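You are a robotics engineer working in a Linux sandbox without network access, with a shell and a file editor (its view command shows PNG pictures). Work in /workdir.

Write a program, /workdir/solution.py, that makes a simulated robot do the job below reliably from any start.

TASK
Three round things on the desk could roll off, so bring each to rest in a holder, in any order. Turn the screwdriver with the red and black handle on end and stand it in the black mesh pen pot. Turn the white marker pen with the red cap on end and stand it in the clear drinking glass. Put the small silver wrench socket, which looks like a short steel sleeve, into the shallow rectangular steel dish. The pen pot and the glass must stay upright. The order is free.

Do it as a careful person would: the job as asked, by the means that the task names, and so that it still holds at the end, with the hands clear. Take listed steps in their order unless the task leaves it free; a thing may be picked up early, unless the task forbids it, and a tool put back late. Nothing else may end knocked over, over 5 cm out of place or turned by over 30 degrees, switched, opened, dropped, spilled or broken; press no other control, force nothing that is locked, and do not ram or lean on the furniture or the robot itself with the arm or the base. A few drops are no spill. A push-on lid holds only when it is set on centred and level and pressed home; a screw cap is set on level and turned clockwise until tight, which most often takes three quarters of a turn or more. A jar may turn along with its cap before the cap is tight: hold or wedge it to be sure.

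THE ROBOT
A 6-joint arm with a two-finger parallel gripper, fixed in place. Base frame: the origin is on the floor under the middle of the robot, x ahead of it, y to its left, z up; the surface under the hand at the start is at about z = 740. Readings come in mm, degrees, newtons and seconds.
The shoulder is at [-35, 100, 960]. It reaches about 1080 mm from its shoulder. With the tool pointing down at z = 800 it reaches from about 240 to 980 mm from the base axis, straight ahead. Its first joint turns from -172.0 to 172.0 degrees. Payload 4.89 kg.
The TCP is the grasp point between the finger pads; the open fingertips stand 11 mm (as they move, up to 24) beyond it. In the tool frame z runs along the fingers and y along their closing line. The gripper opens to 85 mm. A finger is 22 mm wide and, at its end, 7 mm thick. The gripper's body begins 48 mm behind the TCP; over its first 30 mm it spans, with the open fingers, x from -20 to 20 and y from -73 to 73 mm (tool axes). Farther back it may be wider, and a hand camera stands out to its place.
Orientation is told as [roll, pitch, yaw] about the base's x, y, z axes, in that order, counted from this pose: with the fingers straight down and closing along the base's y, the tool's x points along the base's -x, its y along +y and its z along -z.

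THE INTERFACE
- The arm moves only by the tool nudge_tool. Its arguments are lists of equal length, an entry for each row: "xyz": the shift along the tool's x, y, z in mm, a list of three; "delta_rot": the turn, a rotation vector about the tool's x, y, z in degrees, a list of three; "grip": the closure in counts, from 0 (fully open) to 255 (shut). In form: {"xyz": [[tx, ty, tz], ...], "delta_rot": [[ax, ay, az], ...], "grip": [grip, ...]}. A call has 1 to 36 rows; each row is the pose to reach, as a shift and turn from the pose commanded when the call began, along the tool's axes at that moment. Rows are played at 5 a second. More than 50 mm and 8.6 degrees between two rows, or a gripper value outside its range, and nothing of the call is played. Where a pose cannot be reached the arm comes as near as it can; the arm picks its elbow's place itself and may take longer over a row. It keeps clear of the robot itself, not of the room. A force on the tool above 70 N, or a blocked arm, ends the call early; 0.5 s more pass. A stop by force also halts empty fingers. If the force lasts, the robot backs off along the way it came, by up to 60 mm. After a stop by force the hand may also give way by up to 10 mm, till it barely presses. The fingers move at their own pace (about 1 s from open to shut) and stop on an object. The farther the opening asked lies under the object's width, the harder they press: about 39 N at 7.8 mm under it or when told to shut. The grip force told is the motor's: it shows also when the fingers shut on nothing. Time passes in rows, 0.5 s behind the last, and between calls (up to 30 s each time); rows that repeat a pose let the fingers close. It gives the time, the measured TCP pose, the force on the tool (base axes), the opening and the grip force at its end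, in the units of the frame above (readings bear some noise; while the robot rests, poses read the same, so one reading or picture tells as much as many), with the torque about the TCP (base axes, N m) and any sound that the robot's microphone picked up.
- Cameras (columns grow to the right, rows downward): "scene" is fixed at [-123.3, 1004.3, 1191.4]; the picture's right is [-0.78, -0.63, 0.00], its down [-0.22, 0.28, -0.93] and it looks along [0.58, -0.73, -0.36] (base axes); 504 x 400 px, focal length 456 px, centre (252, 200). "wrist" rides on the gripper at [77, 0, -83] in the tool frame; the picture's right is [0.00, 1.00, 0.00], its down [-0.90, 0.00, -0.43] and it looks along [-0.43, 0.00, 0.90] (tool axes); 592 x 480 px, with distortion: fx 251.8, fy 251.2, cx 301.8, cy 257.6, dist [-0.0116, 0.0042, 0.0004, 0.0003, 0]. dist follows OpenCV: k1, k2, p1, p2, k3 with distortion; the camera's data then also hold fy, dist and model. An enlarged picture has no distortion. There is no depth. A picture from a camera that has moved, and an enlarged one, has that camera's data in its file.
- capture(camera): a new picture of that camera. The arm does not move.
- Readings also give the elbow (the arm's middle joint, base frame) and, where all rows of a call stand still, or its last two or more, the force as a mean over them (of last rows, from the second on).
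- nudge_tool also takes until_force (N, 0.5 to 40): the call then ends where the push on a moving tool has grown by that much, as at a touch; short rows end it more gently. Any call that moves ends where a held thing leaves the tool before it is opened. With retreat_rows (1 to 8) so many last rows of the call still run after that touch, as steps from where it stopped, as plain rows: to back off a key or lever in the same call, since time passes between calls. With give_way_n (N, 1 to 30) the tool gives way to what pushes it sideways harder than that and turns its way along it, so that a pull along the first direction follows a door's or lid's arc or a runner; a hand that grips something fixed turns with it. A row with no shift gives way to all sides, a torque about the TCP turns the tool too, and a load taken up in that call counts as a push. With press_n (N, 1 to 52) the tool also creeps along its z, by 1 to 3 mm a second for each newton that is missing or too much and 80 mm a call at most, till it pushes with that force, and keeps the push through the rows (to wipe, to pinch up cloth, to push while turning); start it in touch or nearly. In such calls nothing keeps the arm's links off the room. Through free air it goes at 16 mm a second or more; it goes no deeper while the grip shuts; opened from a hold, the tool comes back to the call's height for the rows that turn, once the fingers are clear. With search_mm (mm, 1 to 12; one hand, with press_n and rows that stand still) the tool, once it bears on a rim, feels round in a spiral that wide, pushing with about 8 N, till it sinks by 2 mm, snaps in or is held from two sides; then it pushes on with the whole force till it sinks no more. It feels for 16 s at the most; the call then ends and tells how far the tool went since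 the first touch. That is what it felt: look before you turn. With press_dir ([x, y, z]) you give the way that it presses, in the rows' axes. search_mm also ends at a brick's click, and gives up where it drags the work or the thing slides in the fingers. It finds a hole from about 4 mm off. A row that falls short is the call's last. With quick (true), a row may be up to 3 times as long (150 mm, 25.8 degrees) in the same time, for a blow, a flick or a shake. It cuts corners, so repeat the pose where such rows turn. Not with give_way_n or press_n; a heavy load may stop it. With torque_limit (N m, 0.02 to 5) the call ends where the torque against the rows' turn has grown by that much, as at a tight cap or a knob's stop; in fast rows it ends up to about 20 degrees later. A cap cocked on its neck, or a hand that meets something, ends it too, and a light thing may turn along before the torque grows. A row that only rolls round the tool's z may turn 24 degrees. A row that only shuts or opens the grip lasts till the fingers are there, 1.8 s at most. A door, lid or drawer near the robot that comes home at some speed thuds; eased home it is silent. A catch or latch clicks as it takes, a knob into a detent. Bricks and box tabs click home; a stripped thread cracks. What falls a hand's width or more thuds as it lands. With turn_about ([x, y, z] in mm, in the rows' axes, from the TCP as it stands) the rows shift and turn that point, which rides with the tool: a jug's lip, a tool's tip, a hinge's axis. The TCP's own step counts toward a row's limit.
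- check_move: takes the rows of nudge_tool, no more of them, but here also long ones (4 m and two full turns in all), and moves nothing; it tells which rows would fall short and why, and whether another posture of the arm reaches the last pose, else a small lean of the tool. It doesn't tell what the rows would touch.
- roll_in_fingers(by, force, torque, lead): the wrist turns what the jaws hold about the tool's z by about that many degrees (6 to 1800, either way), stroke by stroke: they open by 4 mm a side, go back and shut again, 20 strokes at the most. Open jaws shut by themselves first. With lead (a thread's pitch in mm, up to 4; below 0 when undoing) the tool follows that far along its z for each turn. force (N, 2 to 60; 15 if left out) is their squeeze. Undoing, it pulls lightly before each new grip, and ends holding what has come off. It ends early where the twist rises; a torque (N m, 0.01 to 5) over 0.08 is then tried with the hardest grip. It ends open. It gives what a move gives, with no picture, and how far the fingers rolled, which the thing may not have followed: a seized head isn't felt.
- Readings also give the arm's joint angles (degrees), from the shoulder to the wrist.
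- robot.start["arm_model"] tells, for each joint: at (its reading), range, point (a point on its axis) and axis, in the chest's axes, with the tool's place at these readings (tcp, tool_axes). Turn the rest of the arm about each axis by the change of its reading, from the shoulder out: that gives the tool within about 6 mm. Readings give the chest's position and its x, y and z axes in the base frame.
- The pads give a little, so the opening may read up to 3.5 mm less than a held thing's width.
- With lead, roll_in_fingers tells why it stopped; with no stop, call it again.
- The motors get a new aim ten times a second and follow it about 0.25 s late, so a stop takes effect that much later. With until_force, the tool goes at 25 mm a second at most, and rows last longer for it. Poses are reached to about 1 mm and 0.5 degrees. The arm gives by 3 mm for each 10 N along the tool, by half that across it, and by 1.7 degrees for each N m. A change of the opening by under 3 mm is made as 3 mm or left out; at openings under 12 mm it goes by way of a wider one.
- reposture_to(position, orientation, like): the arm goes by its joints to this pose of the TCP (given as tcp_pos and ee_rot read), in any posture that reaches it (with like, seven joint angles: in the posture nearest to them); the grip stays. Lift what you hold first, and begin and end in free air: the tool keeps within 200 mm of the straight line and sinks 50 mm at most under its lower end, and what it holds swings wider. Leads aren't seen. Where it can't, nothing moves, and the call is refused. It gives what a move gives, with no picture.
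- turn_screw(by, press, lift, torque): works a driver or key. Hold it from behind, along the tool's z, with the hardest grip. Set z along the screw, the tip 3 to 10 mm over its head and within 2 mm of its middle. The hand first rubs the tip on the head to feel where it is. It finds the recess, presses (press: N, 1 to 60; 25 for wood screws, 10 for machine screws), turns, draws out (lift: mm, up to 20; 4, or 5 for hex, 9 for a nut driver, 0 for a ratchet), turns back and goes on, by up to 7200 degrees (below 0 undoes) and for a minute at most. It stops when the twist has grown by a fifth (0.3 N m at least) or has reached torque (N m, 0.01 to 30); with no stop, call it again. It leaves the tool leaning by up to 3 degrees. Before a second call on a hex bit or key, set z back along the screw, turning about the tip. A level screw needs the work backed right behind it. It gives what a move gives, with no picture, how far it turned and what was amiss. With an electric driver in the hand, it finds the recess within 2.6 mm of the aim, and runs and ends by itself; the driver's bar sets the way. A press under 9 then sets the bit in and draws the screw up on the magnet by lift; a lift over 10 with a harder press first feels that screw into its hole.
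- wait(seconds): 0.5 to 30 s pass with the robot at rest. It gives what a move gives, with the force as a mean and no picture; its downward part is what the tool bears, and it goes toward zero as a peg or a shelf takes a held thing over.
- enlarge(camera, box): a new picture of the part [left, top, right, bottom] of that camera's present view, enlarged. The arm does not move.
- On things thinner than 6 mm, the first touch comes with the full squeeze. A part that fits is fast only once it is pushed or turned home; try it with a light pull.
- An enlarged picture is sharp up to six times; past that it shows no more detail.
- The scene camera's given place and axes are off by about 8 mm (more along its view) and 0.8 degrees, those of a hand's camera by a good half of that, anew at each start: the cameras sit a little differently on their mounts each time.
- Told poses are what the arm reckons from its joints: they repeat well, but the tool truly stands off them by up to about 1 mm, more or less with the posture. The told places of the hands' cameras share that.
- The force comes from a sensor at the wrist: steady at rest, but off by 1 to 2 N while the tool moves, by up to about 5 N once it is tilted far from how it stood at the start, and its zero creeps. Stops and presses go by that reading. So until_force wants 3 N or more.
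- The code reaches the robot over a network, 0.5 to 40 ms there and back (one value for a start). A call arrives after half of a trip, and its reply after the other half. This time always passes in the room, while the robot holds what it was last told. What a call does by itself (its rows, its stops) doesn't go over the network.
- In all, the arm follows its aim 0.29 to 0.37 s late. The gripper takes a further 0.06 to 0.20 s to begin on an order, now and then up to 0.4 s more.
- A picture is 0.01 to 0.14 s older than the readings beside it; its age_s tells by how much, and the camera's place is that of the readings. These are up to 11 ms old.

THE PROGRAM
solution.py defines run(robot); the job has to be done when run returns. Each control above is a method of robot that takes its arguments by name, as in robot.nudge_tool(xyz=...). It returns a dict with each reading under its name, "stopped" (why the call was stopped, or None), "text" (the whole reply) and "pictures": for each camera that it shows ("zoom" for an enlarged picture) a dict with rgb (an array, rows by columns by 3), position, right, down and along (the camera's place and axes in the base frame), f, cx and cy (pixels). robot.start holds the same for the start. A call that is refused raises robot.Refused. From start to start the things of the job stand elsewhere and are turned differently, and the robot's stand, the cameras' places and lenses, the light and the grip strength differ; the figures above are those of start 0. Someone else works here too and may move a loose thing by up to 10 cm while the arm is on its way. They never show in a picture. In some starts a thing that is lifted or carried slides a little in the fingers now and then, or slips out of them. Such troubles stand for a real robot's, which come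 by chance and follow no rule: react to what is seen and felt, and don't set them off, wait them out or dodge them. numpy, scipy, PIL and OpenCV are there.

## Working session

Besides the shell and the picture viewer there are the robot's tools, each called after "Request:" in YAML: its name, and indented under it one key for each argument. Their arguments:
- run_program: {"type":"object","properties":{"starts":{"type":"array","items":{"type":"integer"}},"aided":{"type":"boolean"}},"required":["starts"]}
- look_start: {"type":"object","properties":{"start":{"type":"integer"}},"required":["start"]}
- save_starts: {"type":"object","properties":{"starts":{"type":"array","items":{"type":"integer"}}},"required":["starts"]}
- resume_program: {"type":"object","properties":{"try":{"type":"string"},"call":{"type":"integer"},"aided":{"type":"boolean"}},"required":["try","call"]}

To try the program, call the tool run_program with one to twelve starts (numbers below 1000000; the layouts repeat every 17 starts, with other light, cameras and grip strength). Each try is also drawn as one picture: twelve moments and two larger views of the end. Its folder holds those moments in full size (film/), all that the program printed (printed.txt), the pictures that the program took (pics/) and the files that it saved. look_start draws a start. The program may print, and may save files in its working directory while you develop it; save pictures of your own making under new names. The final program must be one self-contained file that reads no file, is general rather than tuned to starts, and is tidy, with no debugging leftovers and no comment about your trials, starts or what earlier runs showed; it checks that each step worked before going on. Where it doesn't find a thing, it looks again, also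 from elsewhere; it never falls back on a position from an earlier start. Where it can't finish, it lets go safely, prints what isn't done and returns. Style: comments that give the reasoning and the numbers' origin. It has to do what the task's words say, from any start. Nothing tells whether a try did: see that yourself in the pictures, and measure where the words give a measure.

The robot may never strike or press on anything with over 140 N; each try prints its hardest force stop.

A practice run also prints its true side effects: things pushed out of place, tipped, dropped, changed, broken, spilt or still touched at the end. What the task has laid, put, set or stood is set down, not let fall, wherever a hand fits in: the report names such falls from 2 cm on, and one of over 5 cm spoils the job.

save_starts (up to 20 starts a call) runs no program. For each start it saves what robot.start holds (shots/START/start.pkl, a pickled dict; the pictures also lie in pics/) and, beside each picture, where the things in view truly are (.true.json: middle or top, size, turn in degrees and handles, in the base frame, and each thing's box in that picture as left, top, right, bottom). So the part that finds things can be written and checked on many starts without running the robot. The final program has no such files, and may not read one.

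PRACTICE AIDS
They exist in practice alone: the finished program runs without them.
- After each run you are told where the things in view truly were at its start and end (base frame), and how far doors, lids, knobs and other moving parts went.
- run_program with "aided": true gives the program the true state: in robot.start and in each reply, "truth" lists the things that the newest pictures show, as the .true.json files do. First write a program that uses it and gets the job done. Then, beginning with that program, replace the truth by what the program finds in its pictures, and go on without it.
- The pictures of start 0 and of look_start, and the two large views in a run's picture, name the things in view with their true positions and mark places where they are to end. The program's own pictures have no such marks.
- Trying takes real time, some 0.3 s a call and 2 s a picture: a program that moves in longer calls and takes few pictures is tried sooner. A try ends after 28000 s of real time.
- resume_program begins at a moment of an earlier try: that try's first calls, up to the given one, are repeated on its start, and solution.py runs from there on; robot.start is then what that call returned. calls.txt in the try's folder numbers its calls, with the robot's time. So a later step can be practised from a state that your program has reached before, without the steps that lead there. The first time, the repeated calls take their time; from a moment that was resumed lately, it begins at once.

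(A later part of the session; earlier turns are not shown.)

```bash
cd /workdir && cat src/40_view.py src/50_shapes.py
```

```text
# ---------------------------------------------------------------- pictures

class Grid:
    """A patch of the desk seen from straight above: columns along x, rows along y."""

    def __init__(self, centre, half, step):
        self.step = step
        self.corner = np.asarray(centre[:2], float) - half
        span = np.arange(0, 2 * half + step / 2, step)
        self.xy = np.dstack(np.meshgrid(span, span)) + self.corner

    def at(self, height):
        return np.dstack([self.xy, np.full(self.xy.shape[:2], DESK + height)])

    def cell(self, xy):
        """The (row, column) under a place."""
        index = np.rint((np.asarray(xy)[..., :2] - self.corner) / self.step).astype(int)
        return tuple(np.moveaxis(index.clip(0, len(self.xy) - 1), -1, 0)[::-1])


class View:
    """A picture from the hand camera, in colours that are relative to the desk's."""

    def __init__(self, picture, mount, hidden, white=None):
        """mount: the camera's shift and turn from its told place; hidden: balls in the way."""
        self.picture, self.hidden = picture, hidden
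        told = np.column_stack([picture["right"], picture["down"], picture["along"]])
        self.eye = picture["position"] + told @ mount[:3]
        self.axes = told @ Rotation.from_rotvec(mount[3:], degrees=True).as_matrix()
        self.focal = np.array([picture["f"], picture.get("fy", picture["f"])])
        self.centre = np.array([picture["cx"], picture["cy"]])
        self.k1, self.k2 = picture.get("dist", (0, 0))[:2]      # the other terms are under 0.2 px
        rgb = picture["rgb"].astype(np.float32)
        self.free = self.mask(hidden, rgb.shape[:2])
        if white is None:
            # The desk is the brightest large surface in view.
            pixels = rgb[::4, ::4].reshape(-1, 3)
            light = pixels.min(axis=1)
            white = np.median(pixels[light >= 0.85 * np.percentile(light, 95)], axis=0)
        self.white = white
        self.rgb = rgb / np.maximum(white, 1)

    def mask(self, balls, shape):
        """1 where no ball covers the picture, with 3 mm to spare."""
        free = np.ones(shape, np.float32)
        angles = np.radians(np.arange(0, 360, 20))[:, None]
        for ball in balls:
            toward, radius = ball[:3] - self.eye, ball[3] + 3
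            if toward @ self.axes[:, 2] > radius:
                across = unit(np.cross(toward, self.axes[:, 0]))
                ring = np.cos(angles) * across + np.sin(angles) * unit(np.cross(toward, across))
                outline = ball[:3] + ring * radius / np.sqrt(1 - radius ** 2 / (toward @ toward))
                cv2.fillConvexPoly(free, np.rint(self.pixel(outline)).astype(np.int32), 0)
        return free

    def pixel(self, points):
        return self.lens((points - self.eye) @ self.axes)

    def lens(self, local):
        """The pixel of places that are given in the camera's own frame."""
        flat = (local[..., :2] / np.maximum(local[..., 2:], 1)).clip(-3, 3)
        r2 = (flat ** 2).sum(axis=-1, keepdims=True)
        return self.centre + self.focal * flat * (1 + self.k1 * r2 + self.k2 * r2 ** 2)

    def sample(self, points):
        """The colours at an array (rows, columns, 3) of places, and where they are in view."""
        u, v = np.moveaxis(self.pixel(points).astype(np.float32), -1, 0)
        return (cv2.remap(self.rgb, u, v, cv2.INTER_LINEAR, borderMode=cv2.BORDER_REPLICATE),
                cv2.remap(self.free, u, v, cv2.INTER_NEAREST))


def common_spots(views):
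    """Spots that show in two views, as (view, other view, place in the one, place in the other).

    They are matched in top views, where they look alike from every side.
    """
    sift, spots, pairs = cv2.SIFT_create(1500, contrastThreshold=0.015, enable_precise_upscale=True), [], []
    for view in views:
        along = view.axes[:, 2]
        grid = Grid(view.eye + along * (DESK - view.eye[2]) / along[2], 400, 1.0)
        rgb, seen = view.sample(grid.at(15))
        image = (np.sqrt(rgb.mean(axis=-1) / 1.3).clip(0, 1) * 255).astype(np.uint8)
        keys, looks = sift.detectAndCompute(image, cv2.erode(seen, np.ones((15, 15))).astype(np.uint8))
        spots.append((np.array([[*(grid.corner + key.pt), DESK + 15] for key in keys]), looks))
    for (i, (here, looks)), (j, (there, others)) in combinations(enumerate(spots), 2):
        if min(len(here), len(there)) > 1:
            near = (np.linalg.norm(here[:, None] - there, axis=-1) < 50).astype(np.uint8)
            for found in cv2.BFMatcher().knnMatch(looks, others, k=2, mask=near):
                if len(found) == 2 and found[0].distance < min(250, 0.7 * found[1].distance):
                    pairs.append((i, j, here[found[0].queryIdx], there[found[0].trainIdx]))
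    return pairs


def largest(mask):
    """The largest connected piece of a mask."""
    labels, _ = ndimage.label(mask)
    return labels == 1 + np.bincount(labels.ravel())[1:].argmax()


def extremes(left, right):
    """The top row and the innermost column of each finger, from their pixels (column, row)."""
    return np.array([left[:, 1].min(), right[:, 1].min(), left[:, 0].max(), right[:, 0].min()])


def calibrate(views, poses):
    """The camera's shift and turn from its told place, from pictures taken as told with the hand open.

    The fingertips, which are near, must show where they are: that fixes the shift.
    Two rays to one spot on the desk, which is far, must meet: that fixes the turn.
    """
    # The fingers are what stays dark while the desk passes behind them.
    dark = np.max([view.rgb.min(axis=-1) for view in views], axis=0) < 0.6
    column, row = views[0].centre.astype(int)
    rows, columns = np.indices(dark.shape)
    window = (np.abs(rows - row - 55) < 55) & (np.abs(columns - column) < 130)
    fingers = extremes(*(np.argwhere(largest(dark & window & (side * (columns - column) > 0)))[:, ::-1] - [side / 2, 0.5]
                         for side in (-1, 1)))
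    pads = np.mean([(carried(pose, pad_corners(85))[:, :3] - view.eye) @ view.axes
                    for view, pose in zip(views, poses)], axis=0)
    eyes, axes = np.array([view.eye for view in views]), np.array([view.axes for view in views])
    pairs = common_spots(views)
    ends = [np.array([pair[k] for pair in pairs], int) for k in (0, 1)]
    rays = [np.einsum("nji,nj->ni", axes[k], unit(np.reshape([pair[side] for pair in pairs], (-1, 3)) - eyes[k]))
            for side, k in zip((2, 3), ends)]

    def misses(mount, scale):
        twist = Rotation.from_rotvec(mount[3:], degrees=True).as_matrix()
        off = extremes(*np.split(views[0].lens((pads - mount[:3]) @ twist), 2)) - fingers
        eye, (a, b) = eyes + axes @ mount[:3], (np.einsum("nij,nj->ni", axes[k] @ twist, ray) for k, ray in zip(ends, rays))
        gap = dot(eye[ends[1]] - eye[ends[0]], unit(np.cross(a, b))) / scale
        # False matches get little say; the told place is good to about 5 mm and 0.4 degrees.
        return np.r_[np.sign(gap) * np.sqrt(np.log1p(gap ** 2)) * scale, off * 2, mount[:3] / 5, mount[3:] / 0.4]

    mount = np.zeros(6)
    for scale in (6, 2, 0.7):
        mount = least_squares(misses, mount, args=(scale,), x_scale=[1, 1, 1, 0.1, 0.1, 0.1]).x
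    return mount


# ---------------------------------------------------------------- finding things

def ramp(value, nothing, full):
    return ((value - nothing) / (full - nothing)).clip(0, 1)


def red(rgb, step=None):
    """Pure red only: the brown floor and orange things have more green than blue."""
    r, g, b = np.moveaxis(rgb, -1, 0)
    return ramp((r - g - np.abs(g - b)) / (r + 0.08), 0.12, 0.32)


def black(rgb, step=None):
    return ramp(rgb.max(axis=-1), 0.65, 0.45) * (1 - red(rgb))


def pale(rgb, step=None):
    return ramp(rgb.min(axis=-1), 0.35, 0.55)


def not_red(rgb, step=None):
    return 1 - red(rgb)


def not_black(rgb, step=None):
    return 1 - black(rgb)


def grey(rgb, step=None):
    """Without colour, as steel is."""
    return ramp(np.ptp(rgb, axis=-1) / (rgb.max(axis=-1) + 0.2), 0.35, 0.2)


def silver(rgb, step=None):
    """Grey, and not as dark as black plastic."""
    return grey(rgb) * ramp(rgb.max(axis=-1), 0.2, 0.4)


def blur(image, cells):
    if np.iscomplexobj(image):
        return blur(image.real, cells) + 1j * blur(image.imag, cells)
    return cv2.GaussianBlur(image, (0, 0), cells)


def slope(rgb):
    """The relative change of brightness from cell to cell, as complex numbers."""
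    gy, gx = np.gradient(blur(np.log(rgb.mean(axis=-1) + 0.2), 0.8))
    return gx + 1j * gy


def edge(rgb, step=None):
    """Sharp edges and thin lines, by their doubled angle so that bright and dark ones count alike.

    Taking off the mean slope removes the soft edges of shadows. Each edge is scaled by
    the strongest nearby, or by the grain (1 % a cell), so the light doesn't matter.
    """
    slopes = slope(rgb)
    doubled = (slopes - blur(slopes, 1.5)) ** 2
    return blur(doubled, 0.8) / (cv2.dilate(blur(np.abs(doubled), 0.8), np.ones((3, 3))) + 0.01 ** 2)


def plain(rgb, step=None):
    """Bare desk: pale, without colour and without edges."""
    return pale(rgb) * grey(rgb) * ramp(np.abs(slope(rgb)), 0.04, 0.015)


def busy(rgb, step=None):
    """Full of highlights and dark streaks, as chrome is."""
    return ramp(blur(np.abs(slope(rgb)), 1.5), 0.01, 0.05)


def spot(rgb, step):
    """Darker than its surroundings, and under 30 mm across."""
    light = blur(rgb.mean(axis=-1), 1.5 / step)
    size = int(15 / step) * 2 + 1
    around = cv2.morphologyEx(light, cv2.MORPH_CLOSE, np.ones((size, size)))
    return ramp(1 - light / (around + 0.01), 0.04, 0.35) * grey(rgb)


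def fuse(views, grid, feature, height):
    """The mean over the views of a feature of the level plane at this height.

    What lies at that height adds up, all else smears. Near views count for more.
    """
    points = grid.at(height)
    total, weights = 0, 1e-3
    for view in views:
        rgb, seen = view.sample(points)
        weight = cv2.erode(seen, np.ones((5, 5))) * 300 ** 2 / ((points - view.eye) ** 2).sum(axis=-1)
        total, weights = total + feature(rgb, grid.step) * weight, weights + weight
    return (total / weights).astype(np.complex64 if feature is edge else np.float32)


@dataclass
class Part:
    """Places on a thing (x + iy about its middle) where a feature shows, and an edge's normals."""
    feature: object
    height: float
    points: np.ndarray
    normals: object = 1

    def weights(self, spin):
        """What to multiply the feature's values by to get their mean, with the thing turned by spin."""
        even = np.full(len(self.points), 1 / len(self.points), np.float32)
        return (even * np.conj(self.normals * spin) ** 2).astype(np.complex64) if self.feature is edge else even


def patch(feature, height, start, end, width):
    u, v = np.meshgrid(np.linspace(start, end, 13)[1::2], np.linspace(-width / 2, width / 2, 9)[1::2])
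    return Part(feature, height, (u + 1j * v).ravel())


def arc(feature, height, radius, start=0, end=360, count=16):
    normals = np.exp(1j * np.radians(np.linspace(start, end, count, endpoint=False)))
    return Part(feature, height, radius * normals, normals)


def side(feature, height, start, end):
    return Part(feature, height, np.linspace(start, end, 25)[1::2], 1j * (end - start) / abs(end - start))


def outline(length, width):
    corners = [complex(length * a, width * b) / 2 for a, b in ((1, 1), (-1, 1), (-1, -1), (1, -1))]
    return [(corners[k - 1], corners[k]) for k in range(4)]


def sides(feature, height, length, width):
    return [side(feature, height, start, end) for start, end in outline(length, width)]


def flanks(feature, height, start, end, offset):
    return [side(feature, height, start + 1j * y, end + 1j * y) for y in (-offset, offset)]


def rim(height, radius):
    return [arc(edge, height, radius, start, start + 120) for start in (0, 120, 240)]


@dataclass
class Wall:
    """A piece of a thing's bulk: all within a radius of a line, from the desk up to a height."""
    start: complex
    end: complex
    radius: float
    height: float


@dataclass
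class Shape:
    """How a thing looks from above. A match needs all parts: their geometric mean is its score."""
    parts: list
    yaws: range
    enough: float
    walls: list

    @property
    def radius(self):
        return max(np.abs(part.points).max() for part in self.parts)


@dataclass
class Sighting:
    shape: Shape
    place: np.ndarray       # the thing's middle, at the desk's height
    yaw: float
    score: float

    @property
    def frame(self):
        return pose_of(self.place) @ turn(UP, self.yaw)

    @property
    def sure(self):
        return self.score >= self.shape.enough

    def local(self, xy):
        """Places as x + iy in the thing's frame."""
        return (xy[..., 0] + 1j * xy[..., 1] - complex(*self.place[:2])) * np.exp(-1j * np.radians(self.yaw))


# Sizes were measured in enlarged pictures. A yaw points to the marker's cap and to the
# screwdriver's tip. The colours of a round body show about half a radius over its axis.
MARKER = Shape([patch(red, 13, 21, 67.5, 17), patch(red, 13, -67.5, -59, 16), patch(pale, 13, -57, 17, 12),
                *flanks(not_red, 13, 21, 67, 17)], range(0, 360, 4), 0.78, [Wall(-59, 59, 11, 21)])
SCREWDRIVER = Shape([patch(red, 24, -102, -86, 26), patch(black, 24, -86, -25, 30), patch(red, 20, -25, 0, 26),
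                     *flanks(not_red, 20, -102, 0, 22), *flanks(edge, 8, 8, 100, 2.5), patch(spot, 5, 86, 102, 3),
                     *flanks(not_black, 8, 10, 100, 11)], range(0, 360, 3), 0.72,
                    [Wall(-86, -15, 17, 32), Wall(0, 100, 4, 15)])
POT = Shape([*rim(97, 38.5), arc(black, 4, 27), arc(black, 4, 12)], range(1), 0.46, [Wall(0, 0, 40, 98)])
GLASS = Shape([*rim(91, 38), arc(not_black, 4, 22)], range(1), 0.46, [Wall(0, 0, 40, 92)])
DISH = Shape([*sides(edge, 19, 118, 88), *sides(edge, 1, 118, 88), patch(grey, 10, -55, 55, 80),
              patch(not_black, 10, -35, 35, 50)], range(0, 180, 4), 0.4,
             [Wall(start, end, 1, 20) for start, end in outline(118, 88)])
SOCKET = Shape([*rim(28, 7.5), arc(spot, 28, 4), arc(plain, 14, 26, count=24), arc(plain, 14, 38, count=24),
                *(arc(silver, 20, 8, start, start + 120) for start in (0, 120, 240))], range(1), 0.58, [Wall(0, 0, 9, 28)])
FALLEN_SOCKET = Shape([*(patch(feature, 12, 0, end, 16) for feature in (silver, spot, busy) for end in (-15, 15)),
                       *flanks(plain, 9, -14, 14, 15), arc(plain, 9, 22, count=24), arc(plain, 9, 34, count=24)],
                      range(0, 180, 10), 0.5, [Wall(-8, 8, 10, 18)])
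SHAPES = {"socket": [SOCKET, FALLEN_SOCKET], "marker": [MARKER], "screwdriver": [SCREWDRIVER],
          "dish": [DISH], "glass": [GLASS], "pot": [POT]}


def visible_part(sighting, view, edges_only):
    """The shape without the points that the view doesn't show, or None if that leaves too little."""
    wanted, parts = [part for part in sighting.shape.parts if part.feature is edge or not edges_only], []
    for part in wanted:
        points = part.points * np.exp(1j * np.radians(sighting.yaw))
        places = sighting.place + np.column_stack([points.real, points.imag, np.full(len(points), part.height)])
        # A point only counts if it is in view with the thing a little off as well.
        seen = view.sample(places + 5 * np.array([X, Y, -X, -Y])[:, None])[1].all(axis=0)
        if seen.mean() > 0.2:
            parts.append(replace(part, points=part.points[seen], normals=(part.normals * np.ones(len(seen)))[seen]))
    return replace(sighting.shape, parts=parts) if len(parts) >= 0.5 * len(wanted) else None


def match(shape, views, grid, allowed=None, count=1):
    """The best places of a shape within the grid, best first."""
    maps = {}
    for part in shape.parts:
        key = part.feature, part.height
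        if key not in maps:
            maps[key] = fuse(views, grid, *key)
    scores, yaws = coarse_scores(shape, maps, grid)
    if allowed is not None:
        scores *= allowed(grid.xy)
    found = []
    for _ in range(count):
        best = np.unravel_index(scores.argmax(), scores.shape)
        found.append(refine(shape, maps, grid, grid.xy[best], yaws[best]))
        scores[np.linalg.norm(grid.xy - grid.xy[best], axis=-1) < 25] = 0
    return sorted(found, key=lambda sighting: -sighting.score)


def search(shapes, views, place, reach):
    """The best sighting of any of the shapes within this distance of a place."""
    found = []
    for shape in shapes:
        step = (0.5 if shape.radius < 35 else 1.0) if reach < 50 else 1.5
        grid = Grid(place, shape.radius + reach + 5, step)
        found += match(shape, views, grid, lambda xy: np.linalg.norm(xy - place[:2], axis=-1) < reach)
    return max(found, key=lambda sighting: sighting.score)


def coarse_scores(shape, maps, grid):
    """The shape's best score and yaw at every cell, tried about every 2.5 mm."""
    size, stride = len(grid.xy), max(1, round(2.5 / grid.step))
    border = int(shape.radius / grid.step) + 2
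    padded = {key: np.pad(image, border) for key, image in maps.items()}
    scores, yaws = np.zeros((size, size), np.float32), np.zeros((size, size))
    for yaw in shape.yaws:
        spin, score = np.exp(1j * np.radians(yaw)), 1
        for part in shape.parts:
            image, total = padded[part.feature, part.height], 0
            for point, weight in zip(part.points * spin / grid.step, part.weights(spin)):
                row, column = border + round(point.imag), border + round(point.real)
                total = total + weight * image[row:row + size:stride, column:column + size:stride]
            score = score * total.real.clip(1e-3) ** (1 / len(shape.parts))
        better = score > scores[::stride, ::stride]
        scores[::stride, ::stride][better], yaws[::stride, ::stride][better] = score[better], yaw
    return scores, yaws


def refine(shape, maps, grid, xy, yaw):
    smooth = {key: blur(image, 1.0 / grid.step) for key, image in maps.items()}

    def score(x):
        spin, total = np.exp(1j * np.radians(x[2] if len(shape.yaws) > 1 else 0)), 1
        for part in shape.parts:
            cells = (part.points * spin + complex(*(x[:2] - grid.corner))) / grid.step
            values = ndimage.map_coordinates(smooth[part.feature, part.height], [cells.imag, cells.real], order=1)
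            total *= max(1e-3, (values @ part.weights(spin)).real)
        return total ** (1 / len(shape.parts))

    start = np.r_[xy, yaw]
    best = minimize(lambda x: -score(x), start, method="Nelder-Mead",
                    options={"initial_simplex": np.vstack([start, start + 2 * np.eye(3)]), "xatol": 0.1})
    return Sighting(shape, np.r_[best.x[:2], DESK], best.x[2], -best.fun)


def floor_edges(dish, views):
    grid, areas = Grid(dish.place, 75, 0.5), []
    for view in views:
        # Only the floor that shows through the mouth counts, 5 mm clear of the walls.
        mouth = grid.xy + (view.eye[:2] - grid.xy) * 19 / (view.eye[2] - DESK)
        floor = np.all([(np.abs(local.real) < 54) & (np.abs(local.imag) < 39) for local in map(dish.local, (grid.xy, mouth))], axis=0)
        areas.append((np.abs(fuse([view], grid, edge, 1))[floor] > 0.5).sum() * grid.step ** 2)
    return areas


def floor_is_taken(dish, wide, close):
    """Whether something is in the dish: its empty floor shows soft reflections, but no sharp edges."""
    return max(floor_edges(dish, close)) > 40


def red_level(holder, wide):
    grid = Grid(holder.place, 65, 1.0)
    return max(blur(fuse(wide, grid, red, height), 2).max() for height in range(85, 145, 5))


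def red_stands_in(holder, wide, close):
    """Whether all views show red at one place by or over the rim: the marker's end, or the handle's collar."""
    return red_level(holder, wide) > 0.75
```

```bash
cd /workdir && cat src/60_desk.py src/65_hold.py src/70_plan.py
```

```text
# ---------------------------------------------------------------- the map of the desk

def bare(rgb, step=None):
    return ramp(rgb.min(axis=-1), 0.62, 0.76) * grey(rgb)


def plan_gap(xy, sighting, wall):
    """The level distance from places to one wall of a thing."""
    local, run = sighting.local(xy), wall.end - wall.start
    share = ((local - wall.start) / run).real.clip(0, 1) if run else 0
    return np.abs(local - wall.start - share * run) - wall.radius


class Desk:
    """Where the things of the job are, and how much room the rest leaves."""

    LEVELS = np.arange(0, 160, 4)

    def __init__(self, views):
        self.grid = Grid(WORK_CENTRE, WORK_HALF, 4.0)
        self.things, self.filled, self.distances = {}, {}, None
        top = largest(fuse(views, self.grid, bare, 0) > 0.6).astype(np.uint8)
        top = cv2.fillConvexPoly(np.zeros_like(top), cv2.convexHull(cv2.findNonZero(top)), 1)
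        self.inland = ndimage.distance_transform_edt(top, sampling=4)       # each cell's distance from the edge

    def holds(self, xy):
        """On the desk, and within the arm's reach."""
        return (self.inland[self.grid.cell(xy)] > 0) & (distance(xy, SHOULDER[:2]) < 1080)

    def carve(self, views):
        """Map all that isn't a thing of the job.

        Wherever bare desk is seen through a place, that place is empty. What is left
        encloses the clutter with some to spare on top, so it is cut off at the height
        of the tallest near the work, the transmitter's sticks.
        """
        standing = self.inland > 12
        for sighting in self.things.values():
            gap = np.min([plan_gap(self.grid.xy, sighting, wall) for wall in sighting.shape.walls], axis=0)
            standing &= ~ndimage.binary_fill_holes(gap < 22)        # with its shadow
        heights = np.full(standing.shape, -1)
        for level in range(4, 72, 8):
            standing = ndimage.binary_opening(standing & (fuse(views, self.grid, bare, level) < 0.35))
            heights[standing] = level + 4
        self.distances = ndimage.distance_transform_edt(self.LEVELS > heights[..., None], sampling=4).astype(np.float32)

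    def gaps(self, balls, without=None):
        """Each ball's distance from the things of the job, and from the clutter."""
        height, radius = balls[..., 2] - DESK, balls[..., 3]
        known = np.full(height.shape, np.inf)
        for name, sighting in self.things.items():
            for wall in (sighting.shape.walls + self.filled.get(name, [])) * (name != without):
                beside, over = plan_gap(balls, sighting, wall), height - wall.height
                known = np.minimum(known, np.hypot(beside.clip(0), over.clip(0)) + np.maximum(beside, over).clip(max=0))
        level = np.rint(height / 4).astype(int).clip(0, len(self.LEVELS) - 1)
        clutter = self.distances[(*self.grid.cell(balls), level)] + (height - self.LEVELS[-1]).clip(0)
        return known - radius, clutter - radius

    def room(self, poses, balls):
        """For each pose the least gap left by the arm and these balls on the tool, the desk included."""
        balls = np.concatenate([carried(poses, balls), arm_balls(poses)], axis=-2)
        return np.min([*self.gaps(balls), balls[..., 2] - DESK - balls[..., 3]], axis=(0, -1))

    def above(self, pose):
        """The lowest pose over this one that is clear of what lies flat, and has room for the open hand."""
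        poses = [raised(pose, height) for height in range(70, 300, 15)]
        return next((higher for higher in poses if self.room(higher, hand_balls(85)) > 10), poses[-1])

    def crowding(self, poses, opening, without=None):
        """A cost for each pose of the hand, endless where it can't be taken or would touch a known thing.

        The clutter's map errs on the large side, so it counts for less and bars nothing.
        """
        balls = np.concatenate([carried(poses, hand_balls(opening)), arm_balls(poses)], axis=-2)
        known, clutter = self.gaps(balls, without)
        known[..., PADS:] = np.minimum(known, balls[..., 2] - DESK - balls[..., 3])[..., PADS:]
        spare = slack(poses)
        cost = (np.exp(-known / 7) + 0.3 * np.exp(-clutter.clip(-15) / 7)).sum(axis=-1) + np.exp(-spare.clip(0) / 8)
        return np.where((spare > 0) & (known.min(axis=-1) > 1), cost, np.inf)


# ---------------------------------------------------------------- the thing in the hand

SPARE = 22      # the fingers open by so much over a width: enough for the errors of seeing, and still slim

# Things as stacks of cylinders, from the end that goes down: (from, to, radius, whether it is red).
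# They were measured in pictures of the held thing; its rounded ends are left out.
SOCKET_BANDS = [(0, 28, 9, False)]
MARKER_CAP_UP = [(1, 7.5, 8, True), (7.5, 87.5, 8.5, False), (87.5, 133.5, 9.5, True)]
MARKER_CAP_DOWN = [(135 - end, 135 - start, *rest) for start, end, *rest in reversed(MARKER_CAP_UP)]
SCREWDRIVER_TIP_UP = [(5, 14, 15, True), (14, 76.5, 17, False), (76.5, 101, 13, True), (101, 204, 3, False)]


@dataclass
class Hold:
    """How a thing sits in the hand.

    Its foot is the point that is to be set down, with z up and x away from the wrist.
    The camera is always on the foot's side of the fingers, and so sees the foot.
    """
    foot: np.ndarray        # in the tool frame
    bands: list
    width: float            # where it is gripped

    def fits(self, opening):
        """Whether shut fingers have the thing between them; their pads give by up to 3.5 mm."""
        return abs(opening - self.width) < 4.5

    @property
    def balls(self):
        return carried(self.foot, np.array([(0, 0, z, radius) for start, end, radius, _ in self.bands
                                            for z in np.arange(max(start, radius), end, 8)], float))


def hold_scores(feet, bands, view):
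    """For poses of a rod's foot, how well the view shows red on its red bands and none around them."""
    redness = np.where(view.free > 0, red(view.rgb), 0.5).astype(np.float32)
    scores = []
    for start, end, radius, _ in (band for band in bands if band[3]):
        # Three lines along the side that faces the camera, and one beside either flank.
        lines = [(-radius, 0), *((x * radius, b * y) for x, y in ((-0.9, 0.4 * radius), (-0.1, radius + 2.5)) for b in (-1, 1))]
        points = np.array([(x, y, z, 0) for x, y in lines for z in np.arange(start - 7.5, end + 8)])
        on_band = (np.abs(points[:, 1]) < radius) & (start < points[:, 2]) & (points[:, 2] < end)
        u, v = np.moveaxis(view.pixel(carried(feet, points)[..., :3]).astype(np.float32), -1, 0)
        values = cv2.remap(redness, u, v, cv2.INTER_LINEAR, borderValue=0.5)
        scores += [values[:, on_band].mean(axis=1), 1 - values[:, ~on_band].mean(axis=1)]
    return np.prod(scores, axis=0) ** (1 / len(scores))


def seen_hold(hold, view, pose):
    """A rod's hold as a view shows it, and the score of that fit.

    Between flat pads a rod can only slide along itself and pivot about their closing
    line. A coarse search over both, in mm and degrees, is followed by a fine one.
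    """
    foot, pinch = hold.foot, shift(-3, 0, 16)
    for reach in (30, 3):
        steps = np.linspace(-reach, reach, 31)
        pivots = pinch @ turn(Y, steps) @ np.linalg.inv(pinch)
        feet = (pivots[:, None] @ foot @ pose_of(np.outer(steps, UP))).reshape(-1, 4, 4)
        scores = hold_scores(pose @ feet, hold.bands, view)
        foot = feet[scores.argmax()]
    return replace(hold, foot=foot), scores.max()


# ---------------------------------------------------------------- grips and releases

@dataclass
class Task:
    thing: str
    holder: str
    floor: float        # heights of the holder's inside floor and of its rim
    rim: float
    lean: float         # of the thing when it is let go
    stand_off: tuple    # how far short of the holder, and beside it, the hand stops to see it
    is_in: object       # tells from views of the holder whether the thing is in it


@dataclass
class Grip:
    hand: np.ndarray        # in the thing's frame
    hold: Hold
    cost: float


def hand_over(site, pitch, width, height):
    """The hand pitched about its closing line over a site, with its lowest corner at this height.

    Also gives how far that corner then reaches past the site.
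    """
    tip = fingertip(width)
    hand = turn(Y, 180 - pitch) @ turn(UP, 180) @ shift(4 * np.sign(pitch), 0, 5 - tip)
    corners = np.array([(x, y * ((width + SPARE) / 2 + 7), tip, 0) for x in (-11, 11) for y in (-1, 1)])
    sink = (carried(site @ hand, corners)[:, 2].min() - height) / site[2, 2]
    return site @ shift(z=-sink) @ hand, sink - carried(hand, corners)[:, 2].min()


def socket_grips(yaws, height, lowest):
    """Grips from above, about this height and with the fingertips no lower than that; a pitch gains reach."""
    for yaw, pitch in product(yaws, range(-30, 41, 10)):
        foot = turn(UP, yaw)
        hand, _ = hand_over(foot @ shift(z=height), pitch, 18, lowest)
        yield Grip(hand, Hold(np.linalg.inv(hand) @ foot, SOCKET_BANDS, 18), (pitch / 25) ** 2)


def rod_grips(axis, bands, reach, width, pitches=range(0, 45, 5), best=30):
    """Grips on a lying rod, this far from its foot; axis is a frame at the foot, with x leading out of it.

    Pitched toward the foot now, the hand will still point downward when the rod
    stands on end, which keeps the wrist up off the desk.
    """
    for pitch, sideways in product(pitches, range(-15, 16, 5)):
        along = axis @ turn(X, sideways)
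        hand, bite = hand_over(along @ shift(-reach), pitch, width, 1.5)
        if bite > 4.5:
            foot = np.linalg.inv(hand) @ along @ turn(X, 180) @ turn(Y, -90)
            yield Grip(hand, Hold(foot, bands, width), ((pitch - best) / 20) ** 2 + (sideways / 10) ** 2)


def grips(shape):
    """The grips with which a thing of this shape can go into its holder, and those that only serve to move it."""
    if shape is SOCKET:
        return [*socket_grips(range(0, 360, 20), 18, 8)], []
    if shape is FALLEN_SOCKET:
        return [*socket_grips((0, 180), 9, 1.5)], []
    any_pitch = range(-40, 41, 10), 0
    if shape is MARKER:
        # Far from the foot, as the fingers have to stay over the glass; either end may go down.
        cap, plug = shift(67.5, 0, 9), turn(UP, 180) @ shift(67.5, 0, 9)
        return ([*rod_grips(cap, MARKER_CAP_DOWN, 115, 18), *rod_grips(plug, MARKER_CAP_UP, 115, 18)],
                [grip for reach in (30, 67) for grip in rod_grips(cap, MARKER_CAP_DOWN, reach, 18, *any_pitch)])
    # The heavy handle goes down: on its tip, the screwdriver would hang over the rim of the
    # light pot. So it is held by the shaft, close to the handle. It lies 4 degrees off level.
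    butt = turn(UP, 180) @ shift(102, 0, 18) @ turn(Y, -4)
    return [*rod_grips(butt, SCREWDRIVER_TIP_UP, 123, 6)], [*rod_grips(butt, SCREWDRIVER_TIP_UP, 52, 33, *any_pitch)]


BEFORE, OVER, INSIDE, SEATED, AWAY = range(5)


def releases(task, hold, holder):
    """The hand's five poses on the way in and out, for each way: a yaw about the holder, and a side.

    First the hand stands off, and sees the holder beside what it holds. Up to the rim
    it points down far enough to see that. The thing then goes in along its own axis.
    """
    (short, aside), pitch = task.stand_off, np.degrees(np.arcsin(-hold.foot[2, 2]))
    bow = turn(Y, max(0, 38 - pitch - task.lean))
    middle, depth = shift(z=(task.floor + task.rim) / 2) @ turn(Y, task.lean), (task.rim - task.floor) / 2
    over, inside, seated = (middle @ shift(z=z) for z in (depth + 22, depth / 4, -depth))
    hands = np.array([[shift(-short, side * aside, 3) @ over @ bow, over @ bow, inside, seated, seated]
                      for side in (-1, 1)]) @ np.linalg.inv(hold.foot)
    hands[:, AWAY] = shift(z=15) @ hands[:, AWAY] @ shift(z=-80)
    return (pose_of(holder.place) @ turn(UP, np.arange(0, 360, 10))[:, None, None] @ hands).reshape(-1, 5, 4, 4)


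def best_release(desk, task, hold):
    """The cost and the way of the release that leaves most room; the cost is endless if there is none."""
    poses = releases(task, hold, desk.things[task.holder])
    passing = desk.gaps(carried(poses[:, :INSIDE], hold.balls), task.thing)[0].min(axis=(1, 2))
    ways = np.flatnonzero((slack(poses).min(axis=1) > 0) & (passing > 5))
    if not len(ways):
        return np.inf, None
    costs = (desk.crowding(poses[ways, :AWAY], hold.width, task.thing).mean(axis=1)
             + desk.crowding(poses[ways, SEATED:], hold.width + SPARE, task.thing).mean(axis=1) + np.exp(-passing[ways] / 7))
    return costs.min(), ways[costs.argmin()]


def grip_costs(desk, task, options):
    frame = desk.things[task.thing].frame
    return np.array([desk.crowding(frame @ grip.hand, grip.hold.width + SPARE, task.thing) + grip.cost for grip in options])


def best_grip(desk, task, options):
    """The grip that is best for taking the thing and for putting it into its holder, or None."""
    costs, best, least = grip_costs(desk, task, options), None, np.inf
    for index in costs.argsort():
        if costs[index] >= least:
            break
        total = costs[index] + best_release(desk, task, options[index].hold)[0]
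        if total < least:
            best, least = options[index], total
    return best


def best_move(desk, task, options, next_grip):
    """A grip of any kind, and the thing's frame at a free spot nearby that suits the next grip."""
    costs, sighting = grip_costs(desk, task, options), desk.things[task.thing]
    grip = options[costs.argmin()]
    steps = np.array(list(product(range(-160, 161, 20), range(-160, 161, 20), [0])))
    frames = (pose_of(steps)[:, None] @ sighting.frame @ turn(UP, np.arange(0, 360, 30))).reshape(-1, 4, 4)
    body = carried(frames @ grip.hand, grip.hold.balls)
    # It has to lie free, and 50 mm from the desk's edge, as it may roll a little.
    free = ((np.min(desk.gaps(body, task.thing), axis=0) > 15) & (desk.inland[desk.grid.cell(body)] > 50)).all(axis=1)
    frames = frames[free]
    totals = distance(place_of(frames), sighting.place) / 200 + costs.min() + sum(
        desk.crowding(frames @ each.hand, each.hold.width + SPARE, task.thing) for each in (grip, next_grip))
    if not np.isfinite(totals).any():
        raise DeadEnd(f"the hand has no room or reach to take the {task.thing}")
    return grip, frames[totals.argmin()]


def plan_grip(desk, task):
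    """The grip, and the thing's frame for laying it down again: where it is, unless it first has to be moved."""
    sighting = desk.things[task.thing]
    direct, loose = grips(sighting.shape)
    grip = best_grip(desk, task, direct)
    if grip:
        return grip, sighting.frame
    for next_grip in sorted(direct, key=lambda grip: grip.cost):
        if best_release(desk, task, next_grip.hold)[0] < np.inf:
            return best_move(desk, task, direct + loose, next_grip)
    raise DeadEnd(f"the hand has no room or reach at the {task.holder}")


def route(desk, start, goal, balls):
    """Up, across and down, as low as leaves 12 mm all round: what slips then doesn't fall far.

    All that stands on the desk is mapped as columns, so going straight up or down loses no room.
    """
    for height in range(0, 400, 10):
        up, down = raised(start, height), raised(goal, height)
        across = np.array([up, *between(up, down, 15)])
        if slack(across).min() > min(0, slack(start) - 1) and desk.room(across, balls).min() > 12:
            legs = [(start, up), (up, down), (down, goal)]
            return np.concatenate([between(a, b) for a, b in legs if not np.allclose(a, b)] or [goal[None]])
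    raise Setback("there is no clear way for the hand")


# Holders' sizes are from enlarged pictures. A rod is let go leaning a little, away from
# the hand, so that it settles against the far rim and not against the fingers.
TASKS = [
    Task("socket", "dish", floor=1.5, rim=20, lean=0, stand_off=(10, 0), is_in=floor_is_taken),
    Task("marker", "glass", floor=10, rim=92, lean=10, stand_off=(90, 50), is_in=red_stands_in),
    Task("screwdriver", "pot", floor=4, rim=98, lean=6, stand_off=(90, 75), is_in=red_stands_in),
]
```

```bash
cd /workdir && cat src/80_job.py; cat dev/hooks.py dev/build.sh dev/topple.py dev/e_soc.py dev/mk_soc.py dev/common.py dev/e_survey.py
```

```text
# ---------------------------------------------------------------- the job

# Two passes over the desk: (bearing, distance from the shoulder, outward tilt, roll). The
# camera changes sides between them, which is what shows its mount's error.
SWEEP = ([(bearing, 640, 15, 90) for bearing in (5, 25, 45, 65, 85)]
         + [(bearing, 780, -10, -90) for bearing in (75, 55, 35, 15, -5)])
SWEEP_HEIGHT = 270          # the fingers pass over a standing screwdriver


class Job:
    def __init__(self, robot):
        self.robot, self.arm = robot, Arm(robot)
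        self.mount, self.desk, self.sweeps = np.zeros(6), None, 0
        self.guesses = {}                       # for each thing, the sightings to follow up first
        self.lengths = {}                       # of the things that have been in the hand
        self.hold, self.rest = None, None       # while one is held: how, and the hand's pose for laying it down
        self.doubted = np.zeros(3)              # the place where a last look has lately missed a thing

    # ---- moving and looking

    def balls(self):
        """The hand and what it holds, in the tool frame."""
        balls = hand_balls(self.arm.opening)
        return np.concatenate([balls, self.hold.balls]) if self.hold else balls

    def travel(self, goal):
        if self.desk is None:
            self.arm.go(goal)
        else:
            balls = hand_balls(self.arm.opening)
            if self.hold:
                # A rod may sag by some 6 degrees on the way: a tenth of its reach from the fingers.
                load = self.hold.balls
                load[:, 3] += np.linalg.norm(load[:, :3], axis=1) / 10
                balls = np.concatenate([balls, load])
            self.arm.follow(route(self.desk, self.arm.pose, goal, balls))

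    def look(self):
        picture = self.robot.capture(camera="wrist")["pictures"]["wrist"]
        return View(picture, self.mount, carried(self.arm.pose, self.balls()))

    def zoom(self, view, sighting):
        """An enlarged picture of the part of the view that is round a sighting."""
        radius, heights = sighting.shape.radius + 25, {0, *(part.height for part in sighting.shape.parts)}
        ring = [radius * heading(angle) + height * UP for angle in range(0, 360, 30) for height in heights]
        pixels, size = view.pixel(sighting.place + np.array(ring)), view.free.shape[::-1]
        low, high = pixels.min(axis=0).clip(0, size), pixels.max(axis=0).clip(0, size)
        if min(high - low) < 20:
            return view
        picture = self.robot.enlarge(camera="wrist", box=[int(v) for v in (*low, *high)])["pictures"]["zoom"]
        return View(picture, self.mount, view.hidden, view.white)

    def sweep(self):
        """Go over the whole desk and note where each thing seems to be. Each new sweep looks from other places."""
        views, poses, offset = [], [], (0, 10, -6)[self.sweeps % 3]
        self.sweeps += 1
        for bearing, distance, tilt, roll in SWEEP:
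            outward = heading(bearing + offset)
            place = SHOULDER * [1, 1, 0] + distance * outward + (DESK + SWEEP_HEIGHT) * UP
            self.travel(aimed(place, unit(outward * np.tan(np.radians(tilt)) - UP), roll))
            views.append(self.look())
            poses.append(self.arm.pose)
        first = self.desk is None
        if first:
            self.mount = calibrate(views, poses)
            views = [View(view.picture, self.mount, view.hidden) for view in views]
            self.desk = Desk(views)
        grid = Grid(WORK_CENTRE, WORK_HALF, 2.0)
        for name, shapes in SHAPES.items():
            found = sorted((sighting for shape in shapes for sighting in match(shape, views, grid, self.desk.holds, 3)),
                           key=lambda sighting: -sighting.score)
            self.guesses[name] = [sighting for sighting in found if sighting.score > 0.85 * found[0].score]
            if first:
                self.desk.things[name] = found[0]
        if first:
            self.desk.carve(views)

    def viewpoint(self, target, tilt, roll):
        """A pose that shows the target in the open part of the picture, beyond the fingers."""
        outward = unit((target - SHOULDER) * [1, 1, 0])
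        ray = unit(np.array([-0.15, 0, 1]))
        for distance, more in product(range(270, 500, 50), range(0, 41, 8)):
            z = unit(outward * np.tan(np.radians(tilt + more)) - UP)
            axes = aimed(target - 150 * z, z, roll)[:3, :3]
            pose = pose_of(target - axes @ (CAMERA + distance * ray), axes)
            if slack(pose) > 3 and self.desk.room(pose, self.balls()) > 25:
                return pose
        raise Setback("there is no place to look from")

    def inspect(self, name, guess):
        """The best sighting at the guess, or as far from it as someone may have moved the thing; and its views.

        It is seen from two sides: half a turn of the camera cancels what is left of its error.
        """
        for _ in range(3):
            wide, close = [], []
            side = 1 if joints(self.arm.pose)[2] > 0 else -1
            for tilt, roll in ((22, 80 * side), (6, -80 * side)):
                self.travel(self.viewpoint(guess.place + guess.shape.walls[0].height / 2 * UP, tilt, roll))
                wide.append(self.look())
                close.append(self.zoom(wide[-1], guess))
            self.notice(wide, name)
            seen = search(SHAPES[name], close, guess.place, 15)
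            guess = search(SHAPES[name], wide, guess.place, 130)
            if np.linalg.norm(guess.place - seen.place) < 15 or guess.score < seen.score:
                break
        return seen, wide, close

    def note(self, name, sighting):
        self.desk.things[name], self.guesses[name] = sighting, [sighting]

    def notice(self, views, besides):
        """Keep the map up to date with other things that have been moved; the socket is too small to tell so."""
        for name, old in self.desk.things.items():
            if name not in (besides, "socket"):
                new = search([old.shape], views, old.place, 120)
                if new.sure and distance(new.place, old.place) > 15:
                    self.note(name, new)

    def find(self, name):
        """Look closely where the thing should be; failing that, sweep the desk again. Gives the views."""
        for attempt in range(3):
            if attempt:
                self.sweep()
            best, *views = max((self.inspect(name, guess) for guess in self.guesses[name]), key=lambda seen: seen[0].score)
            if best.sure:
                self.note(name, best)
                return views
        raise DeadEnd(f"the {name} was not found")

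    # ---- checks

    def misses(self, name, wide):
        """Whether a view shows a thing's place, but not the thing in it."""
        old = self.desk.things[name]
        close = self.zoom(wide, old)
        # The hand's own shade changes the colours in a holder, but not its edges.
        shape = visible_part(old, close, edges_only=bool(self.hold))
        self.seen = None
        if shape is None:
            return False
        self.seen = new = search([shape], [close], old.place, 20)
        return new.score < 0.7 * shape.enough or distance(new.place, old.place) > 7

    def watch(self, name, wide):
        """Start over if a last look misses a thing; but not twice, once a better look has found it there."""
        place = self.desk.things[name].place
        if distance(place, self.doubted) > 5 and self.misses(name, wide):
            self.doubted = place
            raise Setback(f"the {name} was not where it had been")

    def check_holder(self, task, wide):
        """From the stand-off: follow the holder if it has been moved. To search farther takes an empty hand."""
        old = self.desk.things[task.holder]
        if self.misses(task.holder, wide):
            new = search([old.shape], [wide], old.place, 130)
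            if not new.sure:
                self.lay_down(task)
                raise Setback(f"the {task.holder} was not where it had been")
            self.note(task.holder, new)
            if distance(new.place, old.place) > 10:
                raise Setback(f"the {task.holder} has been moved")

    def check_hold(self, task, wide):
        """Make sure that the thing is still in the hand, and measure how a rod sits there."""
        pose, old = self.arm.pose, self.hold
        if not old.fits(self.arm.opening):
            raise Setback(f"the {task.thing} slipped out")
        if old.bands is not SOCKET_BANDS:
            view = View(wide.picture, self.mount, carried(pose, hand_balls(self.arm.opening)))
            new, self.score = seen_hold(old, view, pose)
            if self.score < 0.6:
                self.lay_down(task)
                raise Setback(f"the {task.thing} was not seen in the hand")
            self.hold = new
            self.slid = distance(place_of(new.foot), place_of(old.foot))
            if self.slid > 8:
                raise Setback(f"the {task.thing} slid in the fingers")

    def is_stowed(self, task):
        """Whether the holder is seen standing, with the thing in it."""
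        views = self.find(task.holder)
        if task.thing not in self.lengths or not task.is_in(self.desk.things[task.holder], *views):
            return False
        self.fill(task)
        return True

    def fill(self, task):
        """Put the thing on the map as part of its holder: a rod may lean by 30 degrees to any side."""
        length = self.lengths[task.thing]
        self.desk.filled[task.holder] = [Wall(0, 0, max(10, length / 2 - 15), task.floor + length + 5)]

    # ---- taking and putting

    def take(self, task):
        arm, desk = self.arm, self.desk
        self.find(task.thing)
        desk.filled.pop(task.holder, None)
        grip, rest = plan_grip(desk, task)
        pose = desk.things[task.thing].frame @ grip.hand
        self.travel(desk.above(pose))
        wide = self.look()
        self.notice([wide], task.thing)
        self.watch(task.thing, wide)
        arm.set_opening(grip.hold.width + SPARE)
        if arm.feel(pose) > 4:
            raise Setback(f"the fingers met something over the {task.thing}")
        arm.set_opening(0)
        if not grip.hold.fits(arm.opening):
            raise Setback(f"the fingers shut to {arm.opening:.0f} mm, which is not the {task.thing}")
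        self.hold, self.rest = grip.hold, rest @ grip.hand
        self.lengths[task.thing] = grip.hold.bands[-1][1]
        del desk.things[task.thing]
        arm.go(shift(z=15) @ pose, 5)

    def put(self, task):
        """Stand the held thing in its holder or, if it isn't held so that it can go in, lay it down."""
        arm, desk = self.arm, self.desk
        cost, way = best_release(desk, task, self.hold)
        if cost == np.inf:
            self.lay_down(task)
            raise Setback(f"the {task.thing} could not be held so that it goes into the {task.holder}")

        def pose(stage):
            return releases(task, self.hold, desk.things[task.holder])[way, stage]

        self.travel(pose(BEFORE))
        wide = self.look()
        self.check_hold(task, wide)
        self.check_holder(task, wide)
        arm.go(pose(OVER), 15)
        wide = self.look()
        self.check_hold(task, wide)
        self.watch(task.holder, wide)
        if arm.feel(pose(INSIDE)) > 4:
            raise Setback(f"the {task.thing} did not pass the rim of the {task.holder}")
        self.watch(task.holder, self.look())
        # Aimed 12 mm under the holder's floor, the thing has to touch down about that much early.
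        self.left = arm.feel(shift(z=-12) @ pose(SEATED), 2)
        if not 2 < self.left < 24 or not self.hold.fits(arm.opening):
            raise Setback(f"the {task.thing} did not touch down on the floor of the {task.holder}")
        away = pose(AWAY)
        self.let_go(task)
        self.fill(task)
        arm.go(away, 10)

    def let_go(self, task):
        """Open the fingers, and note where to look for the thing should it be missed."""
        if self.hold:
            middle = carried(self.arm.pose, self.hold.balls)[:, :2].mean(axis=0)
            self.guesses[task.thing] = [Sighting(SHAPES[task.thing][0], np.r_[middle, DESK], 0, 0)]
        self.hold = None
        self.arm.set_opening(self.arm.opening + SPARE)

    def lay_down(self, task):
        """Lower the held thing by feel onto the desk, where it was taken or is to be taken anew, and let go."""
        sag = max(0, DESK - carried(self.rest, self.hold.balls)[:, 2].min())
        self.travel(shift(z=sag + 30) @ self.rest)
        self.arm.feel(self.rest, 2)
        self.let_go(task)

    def free_hand(self, task):
        """Unless the thing is still held: let go, rise, and open wide so that the camera sees more."""
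        if self.hold:
            self.arm.settle()
            if self.hold.fits(self.arm.opening):
                return
        if self.arm.closure == 255:
            self.let_go(task)
        if self.arm.closure:
            self.arm.go(self.desk.above(self.arm.pose))
            self.arm.set_opening(85)

    def stow(self, task):
        """Work until the thing is seen in its holder; failing that, let go safely and give the reason."""
        trouble = "it is not seen there"
        for _ in range(12):
            try:
                self.free_hand(task)
                if self.desk is None:
                    self.sweep()
                if not self.hold:
                    if self.is_stowed(task):
                        return None
                    self.take(task)
                self.put(task)
            except Setback as setback:
                trouble = str(setback)
                if isinstance(setback, DeadEnd):
                    break
        with suppress(Setback):
            if self.hold:
                self.lay_down(task)
            self.free_hand(task)
        return trouble


def run(robot):
    job = Job(robot)
    # The second round checks that the earlier results still hold, and takes up what is left.
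    for _ in range(2):
        troubles = [job.stow(task) for task in TASKS]
    for task, trouble in zip(TASKS, troubles):
        if trouble:
            print(f"Not done: the {task.thing} is not in the {task.holder} ({trouble}).")


# ======== dev hooks (not part of the final file)
import pickle, traceback, time as _time
LOG = []; TRUTH = {}
_NAMES={'marker':'marker pen','screwdriver':'cross screwdriver','pot':'pen pot','glass':'tumbler','dish':'steel parts dish','socket':'socket'}
class _Spy:
    def __init__(s, robot): s._r = robot; s.start = robot.start; s.Refused = robot.Refused; s.job = None; s.n = 0
    def __getattr__(s, name):
        def call(**kw):
            r = getattr(s._r, name)(**kw); s.n += 1
            TRUTH.update({t['name']: t for t in r.get('truth') or []})
            import sys
            f = sys._getframe(1); stack = []
            while f and len(stack) < 7:
                stack.append(f.f_code.co_name + ('(%s)' % f.f_locals['name'] if isinstance(f.f_locals.get('name'), str) else '')); f = f.f_back
            e = dict(n=s.n, call=name, stack=stack, task=CUR[0], pose=s.job and s.job.arm.pose, hold=s.job and s.job.hold and (s.job.hold.foot, s.job.hold.bands), mount=s.job and s.job.mount,
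                     reading={k: v for k, v in r.items() if k not in ('pictures', 'text', 'truth')}, truth={n: TRUTH.get(N) for n, N in _NAMES.items()},
                     fresh=[t['name'] for t in r.get('truth') or []], things=s.job and s.job.desk and {n: (t.place, t.yaw, t.score) for n, t in s.job.desk.things.items()})
            if name in ('capture', 'enlarge'):
                c = dict(list(r['pictures'].values())[0]); c['rgb'] = cv2.imencode('.png', c['rgb'])[1]; e['cam'] = c
                e['hidden'] = carried(s.job.arm.pose, s.job.balls())
            if r.get('stopped'): NOTE.append(f"[{s.n}] stop in {stack[2:4]}: {r['stopped'][:90]}")
            LOG.append(e); return r
        return call
NOTE = []; CUR=[None]
def _err(name, s):
    t = TRUTH.get(_NAMES[name])
    if s is None: return 'unseen'
    return f"{s.score:.2f}" + (f" e{np.linalg.norm(s.place[:2]-t['centre'][:2]):.0f}" if t else '')
def _wrap(meth, text):
    old = getattr(Job, meth)
    def new(self, *a, **kw):
        if meth=='stow': CUR[0]=a[0].thing
        try: r = old(self, *a, **kw)
        except Setback as x:
            NOTE.append(f"[{self.robot.n}] {meth}{a[:1] if a and isinstance(a[0], str) else ''} !{x}"); raise
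        NOTE.append(f"[{self.robot.n}] {meth} " + text(self, a, r)); return r
    setattr(Job, meth, new)
_wrap('inspect', lambda j, a, r: a[0] + ' ' + _err(a[0], r[0]))
_wrap('check_hold', lambda j, a, r: f'{getattr(j,"score",0):.2f} d{getattr(j,"slid",0):.0f}')
_wrap('stow', lambda j, a, r: str(r))
_wrap('lay_down', lambda j, a, r: '')
_wrap('misses', lambda j, a, r: a[0] + ' ' + _err(a[0], j.seen) + ' MISSED' * bool(r))
_wrap('take', lambda j, a, r: f"w{j.arm.opening:.1f}")
_wrap('put', lambda j, a, r: f"left {j.left:.1f}")
for _f in ('floor_edges','red_level'):
    def _g(*a,_o=globals()[_f],_f=_f):
        r=_o(*a); NOTE.append(f"{_f[:3]} {np.round(r,2)}"); return r
    globals()[_f]=_g
_init = Job.__init__
def _new_init(self, robot): _init(self, robot); robot.job = self
Job.__init__ = _new_init
_run = run
def run(robot):
    try: _run(_Spy(robot))
    except Exception: print(traceback.format_exc()[-500:])
    finally:
        pickle.dump(LOG, open('log.pkl', 'wb')); open('notes.txt', 'w').write('\n'.join(NOTE) + '\n')
#!/bin/bash
cd /workdir; cat src/*.py > solution.py; [ "$1" = dev ] && cat dev/hooks.py >> solution.py; python -c "import ast;ast.parse(open('solution.py').read())" && wc -l solution.py


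# dev: lay the socket on its side the first time
_put = Job.put
def _topple(self, task):
    if task.thing == 'socket' and not hasattr(self, 'toppled'):
        self.toppled = True; P = self.rest
        foot = P @ self.hold.foot; c = place_of(foot) + 14 * UP
        cands = [pose_of(c) @ turn(P[:3, 1], a) @ pose_of(-c) @ P for a in (-55, 55)]
        g = min(cands, key=lambda q: self.desk.crowding(shift(z=25) @ q, 40))
        self.arm.go(shift(z=40) @ P); self.arm.go(shift(z=40) @ g); self.arm.feel(shift(z=4) @ g); self.let_go(task); self.arm.settle()
        raise Setback('toppled')
    return _put(self, task)
Job.put = _topple
del TASKS[1:]
exec(open('dev/log.py').read())
from multiprocessing import Pool
D=pickle.load(open('/tmp/soc.pkl','rb'))
def mk(d): v=View.__new__(View); v.__dict__.update(d); return v
def one(i):
    cv2.setNumThreads(1); n,lab,c,t,V=D[i]; V=[mk(v) for v in V]; out=[]
    for sh in SHAPES['socket']:
        s=search([sh],V,c,15); out.append((round(s.score,2),round(float(distance(s.place[:2],np.array(t[:2])))),s.place[:2].round().astype(int).tolist(),part_scores(s,V,.5)))
    return lab,out
R=Pool(2).map(one,range(len(D)))
for j,name in enumerate(('UP','DOWN')):
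    for lab in('up','down','false'):
        r=sorted([o[j] for l,o in R if l==lab],reverse=lab!=name.lower())
        print(name,lab,[(float(x[0]),x[1]) if lab!='false' else float(x[0]) for x in r[:6]])
        for x in r[:3 if lab=='false' else 1 if lab==name.lower() else 0]: print('    ',x[2],x[3])
exec(open('dev/log.py').read())
D=[]
for d in sorted(glob.glob('runs/01[1-9]_start*')+glob.glob('runs/02*_start*')):
    if not glob.glob(d+'/log.pkl'): continue
    L=log(d); ks=[k for k,e in enumerate(L) if e['call']=='enlarge' and 'inspect(socket)' in e['stack']]; done=[]
    for a,b in zip(ks[::2],ks[1::2]):
        v=view_of(L,a); h,w=v.free.shape; ray=v.axes@np.r_[(np.array([w,h])/2-v.centre)/v.focal,1]; c=v.eye+ray*(DESK+14-v.eye[2])/ray[2]; c[2]=DESK
        t=L[b]['truth']['socket']
        if t is None: continue
        e=distance(c[:2],np.array(t['centre'][:2])); ind=distance(np.array(L[b]['truth']['dish']['centre']),np.array(t['centre']))<60
        lab='false' if e>45 else None if e>14 or ind else 'up' if t['centre'][2]>751 else 'down'
        if lab and not any(l==lab and distance(c,x)<12 for l,x in done):
            done.append((lab,c)); D.append((d[5:],lab,c,t['centre'],[dict(vars(view_of(L,k)),picture=None) for k in(a,b)]))
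pickle.dump(D,open('/tmp/soc.pkl','wb')); print({l:sum(x[1]==l for x in D) for l in('up','down','false')})
import sys,time,glob,pickle; sys.path.insert(0,'dev')
from data import load,sheet
exec(''.join(open(f).read() for f in sorted(glob.glob('src/*.py'))))
def balls_of(e):
    b=hand_balls(e['w']); b[:,:3]=e['p']+b[:,:3]@e['R'].T; return b
def views_of(o,mount,tags=('start','survey')): return [View(e['cam'],mount,balls_of(e)) for e in o if e['tag'] in tags]
def u8(a): return (np.clip(a,0,1)*255).astype(np.uint8)
DIRS=sorted(glob.glob('runs/00[78]_start*'))
NAMES={'marker':'marker pen','screwdriver':'cross screwdriver','pot':'pen pot','glass':'tumbler','dish':'steel parts dish','socket':'socket'}
def truth_upto(o,k): return {t['name']:t for e in o[:k+1] for t in e['truth']}
exec(open('dev/common.py').read())
from multiprocessing import Pool
C=pickle.load(open('dev/cal3.pkl','rb'))
def one(d):
    cv2.setNumThreads(1)
    o=load(d); V=views_of(o,C[d]); T=truth_upto(o,10); t=time.time(); line=d[-2:]
    g=Grid((550,400),560,2.0)
    ok=lambda xy:(np.linalg.norm(xy-[60,0],axis=-1)<1050)&(xy.sum(-1)>680)
    for n,N in NAMES.items():
        if len(sys.argv)>1 and n not in sys.argv: continue
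        f=match(SHAPES[n][0],V,g,ok,3); e=[np.linalg.norm(s.place[:2]-T[N]['centre'][:2]) for s in f]
        good=[(s.score,x) for s,x in zip(f,e) if x<15]; bad=[s for s,x in zip(f,e) if x>=40]
        line+=f" | {n[:3]} "+(f"{good[0][0]:.2f} e{good[0][1]:.0f}" if good else 'MISS')+(f" /{bad[0].score:.2f}" if bad else '')
        if bad and (not good or bad[0].score>good[0][0]): line+=f"!@{bad[0].place[0]:.0f},{bad[0].place[1]:.0f}"
    return line+f' {time.time()-t:.0f}s'
for l in Pool(2).imap(one,DIRS): print(l,flush=True)
```

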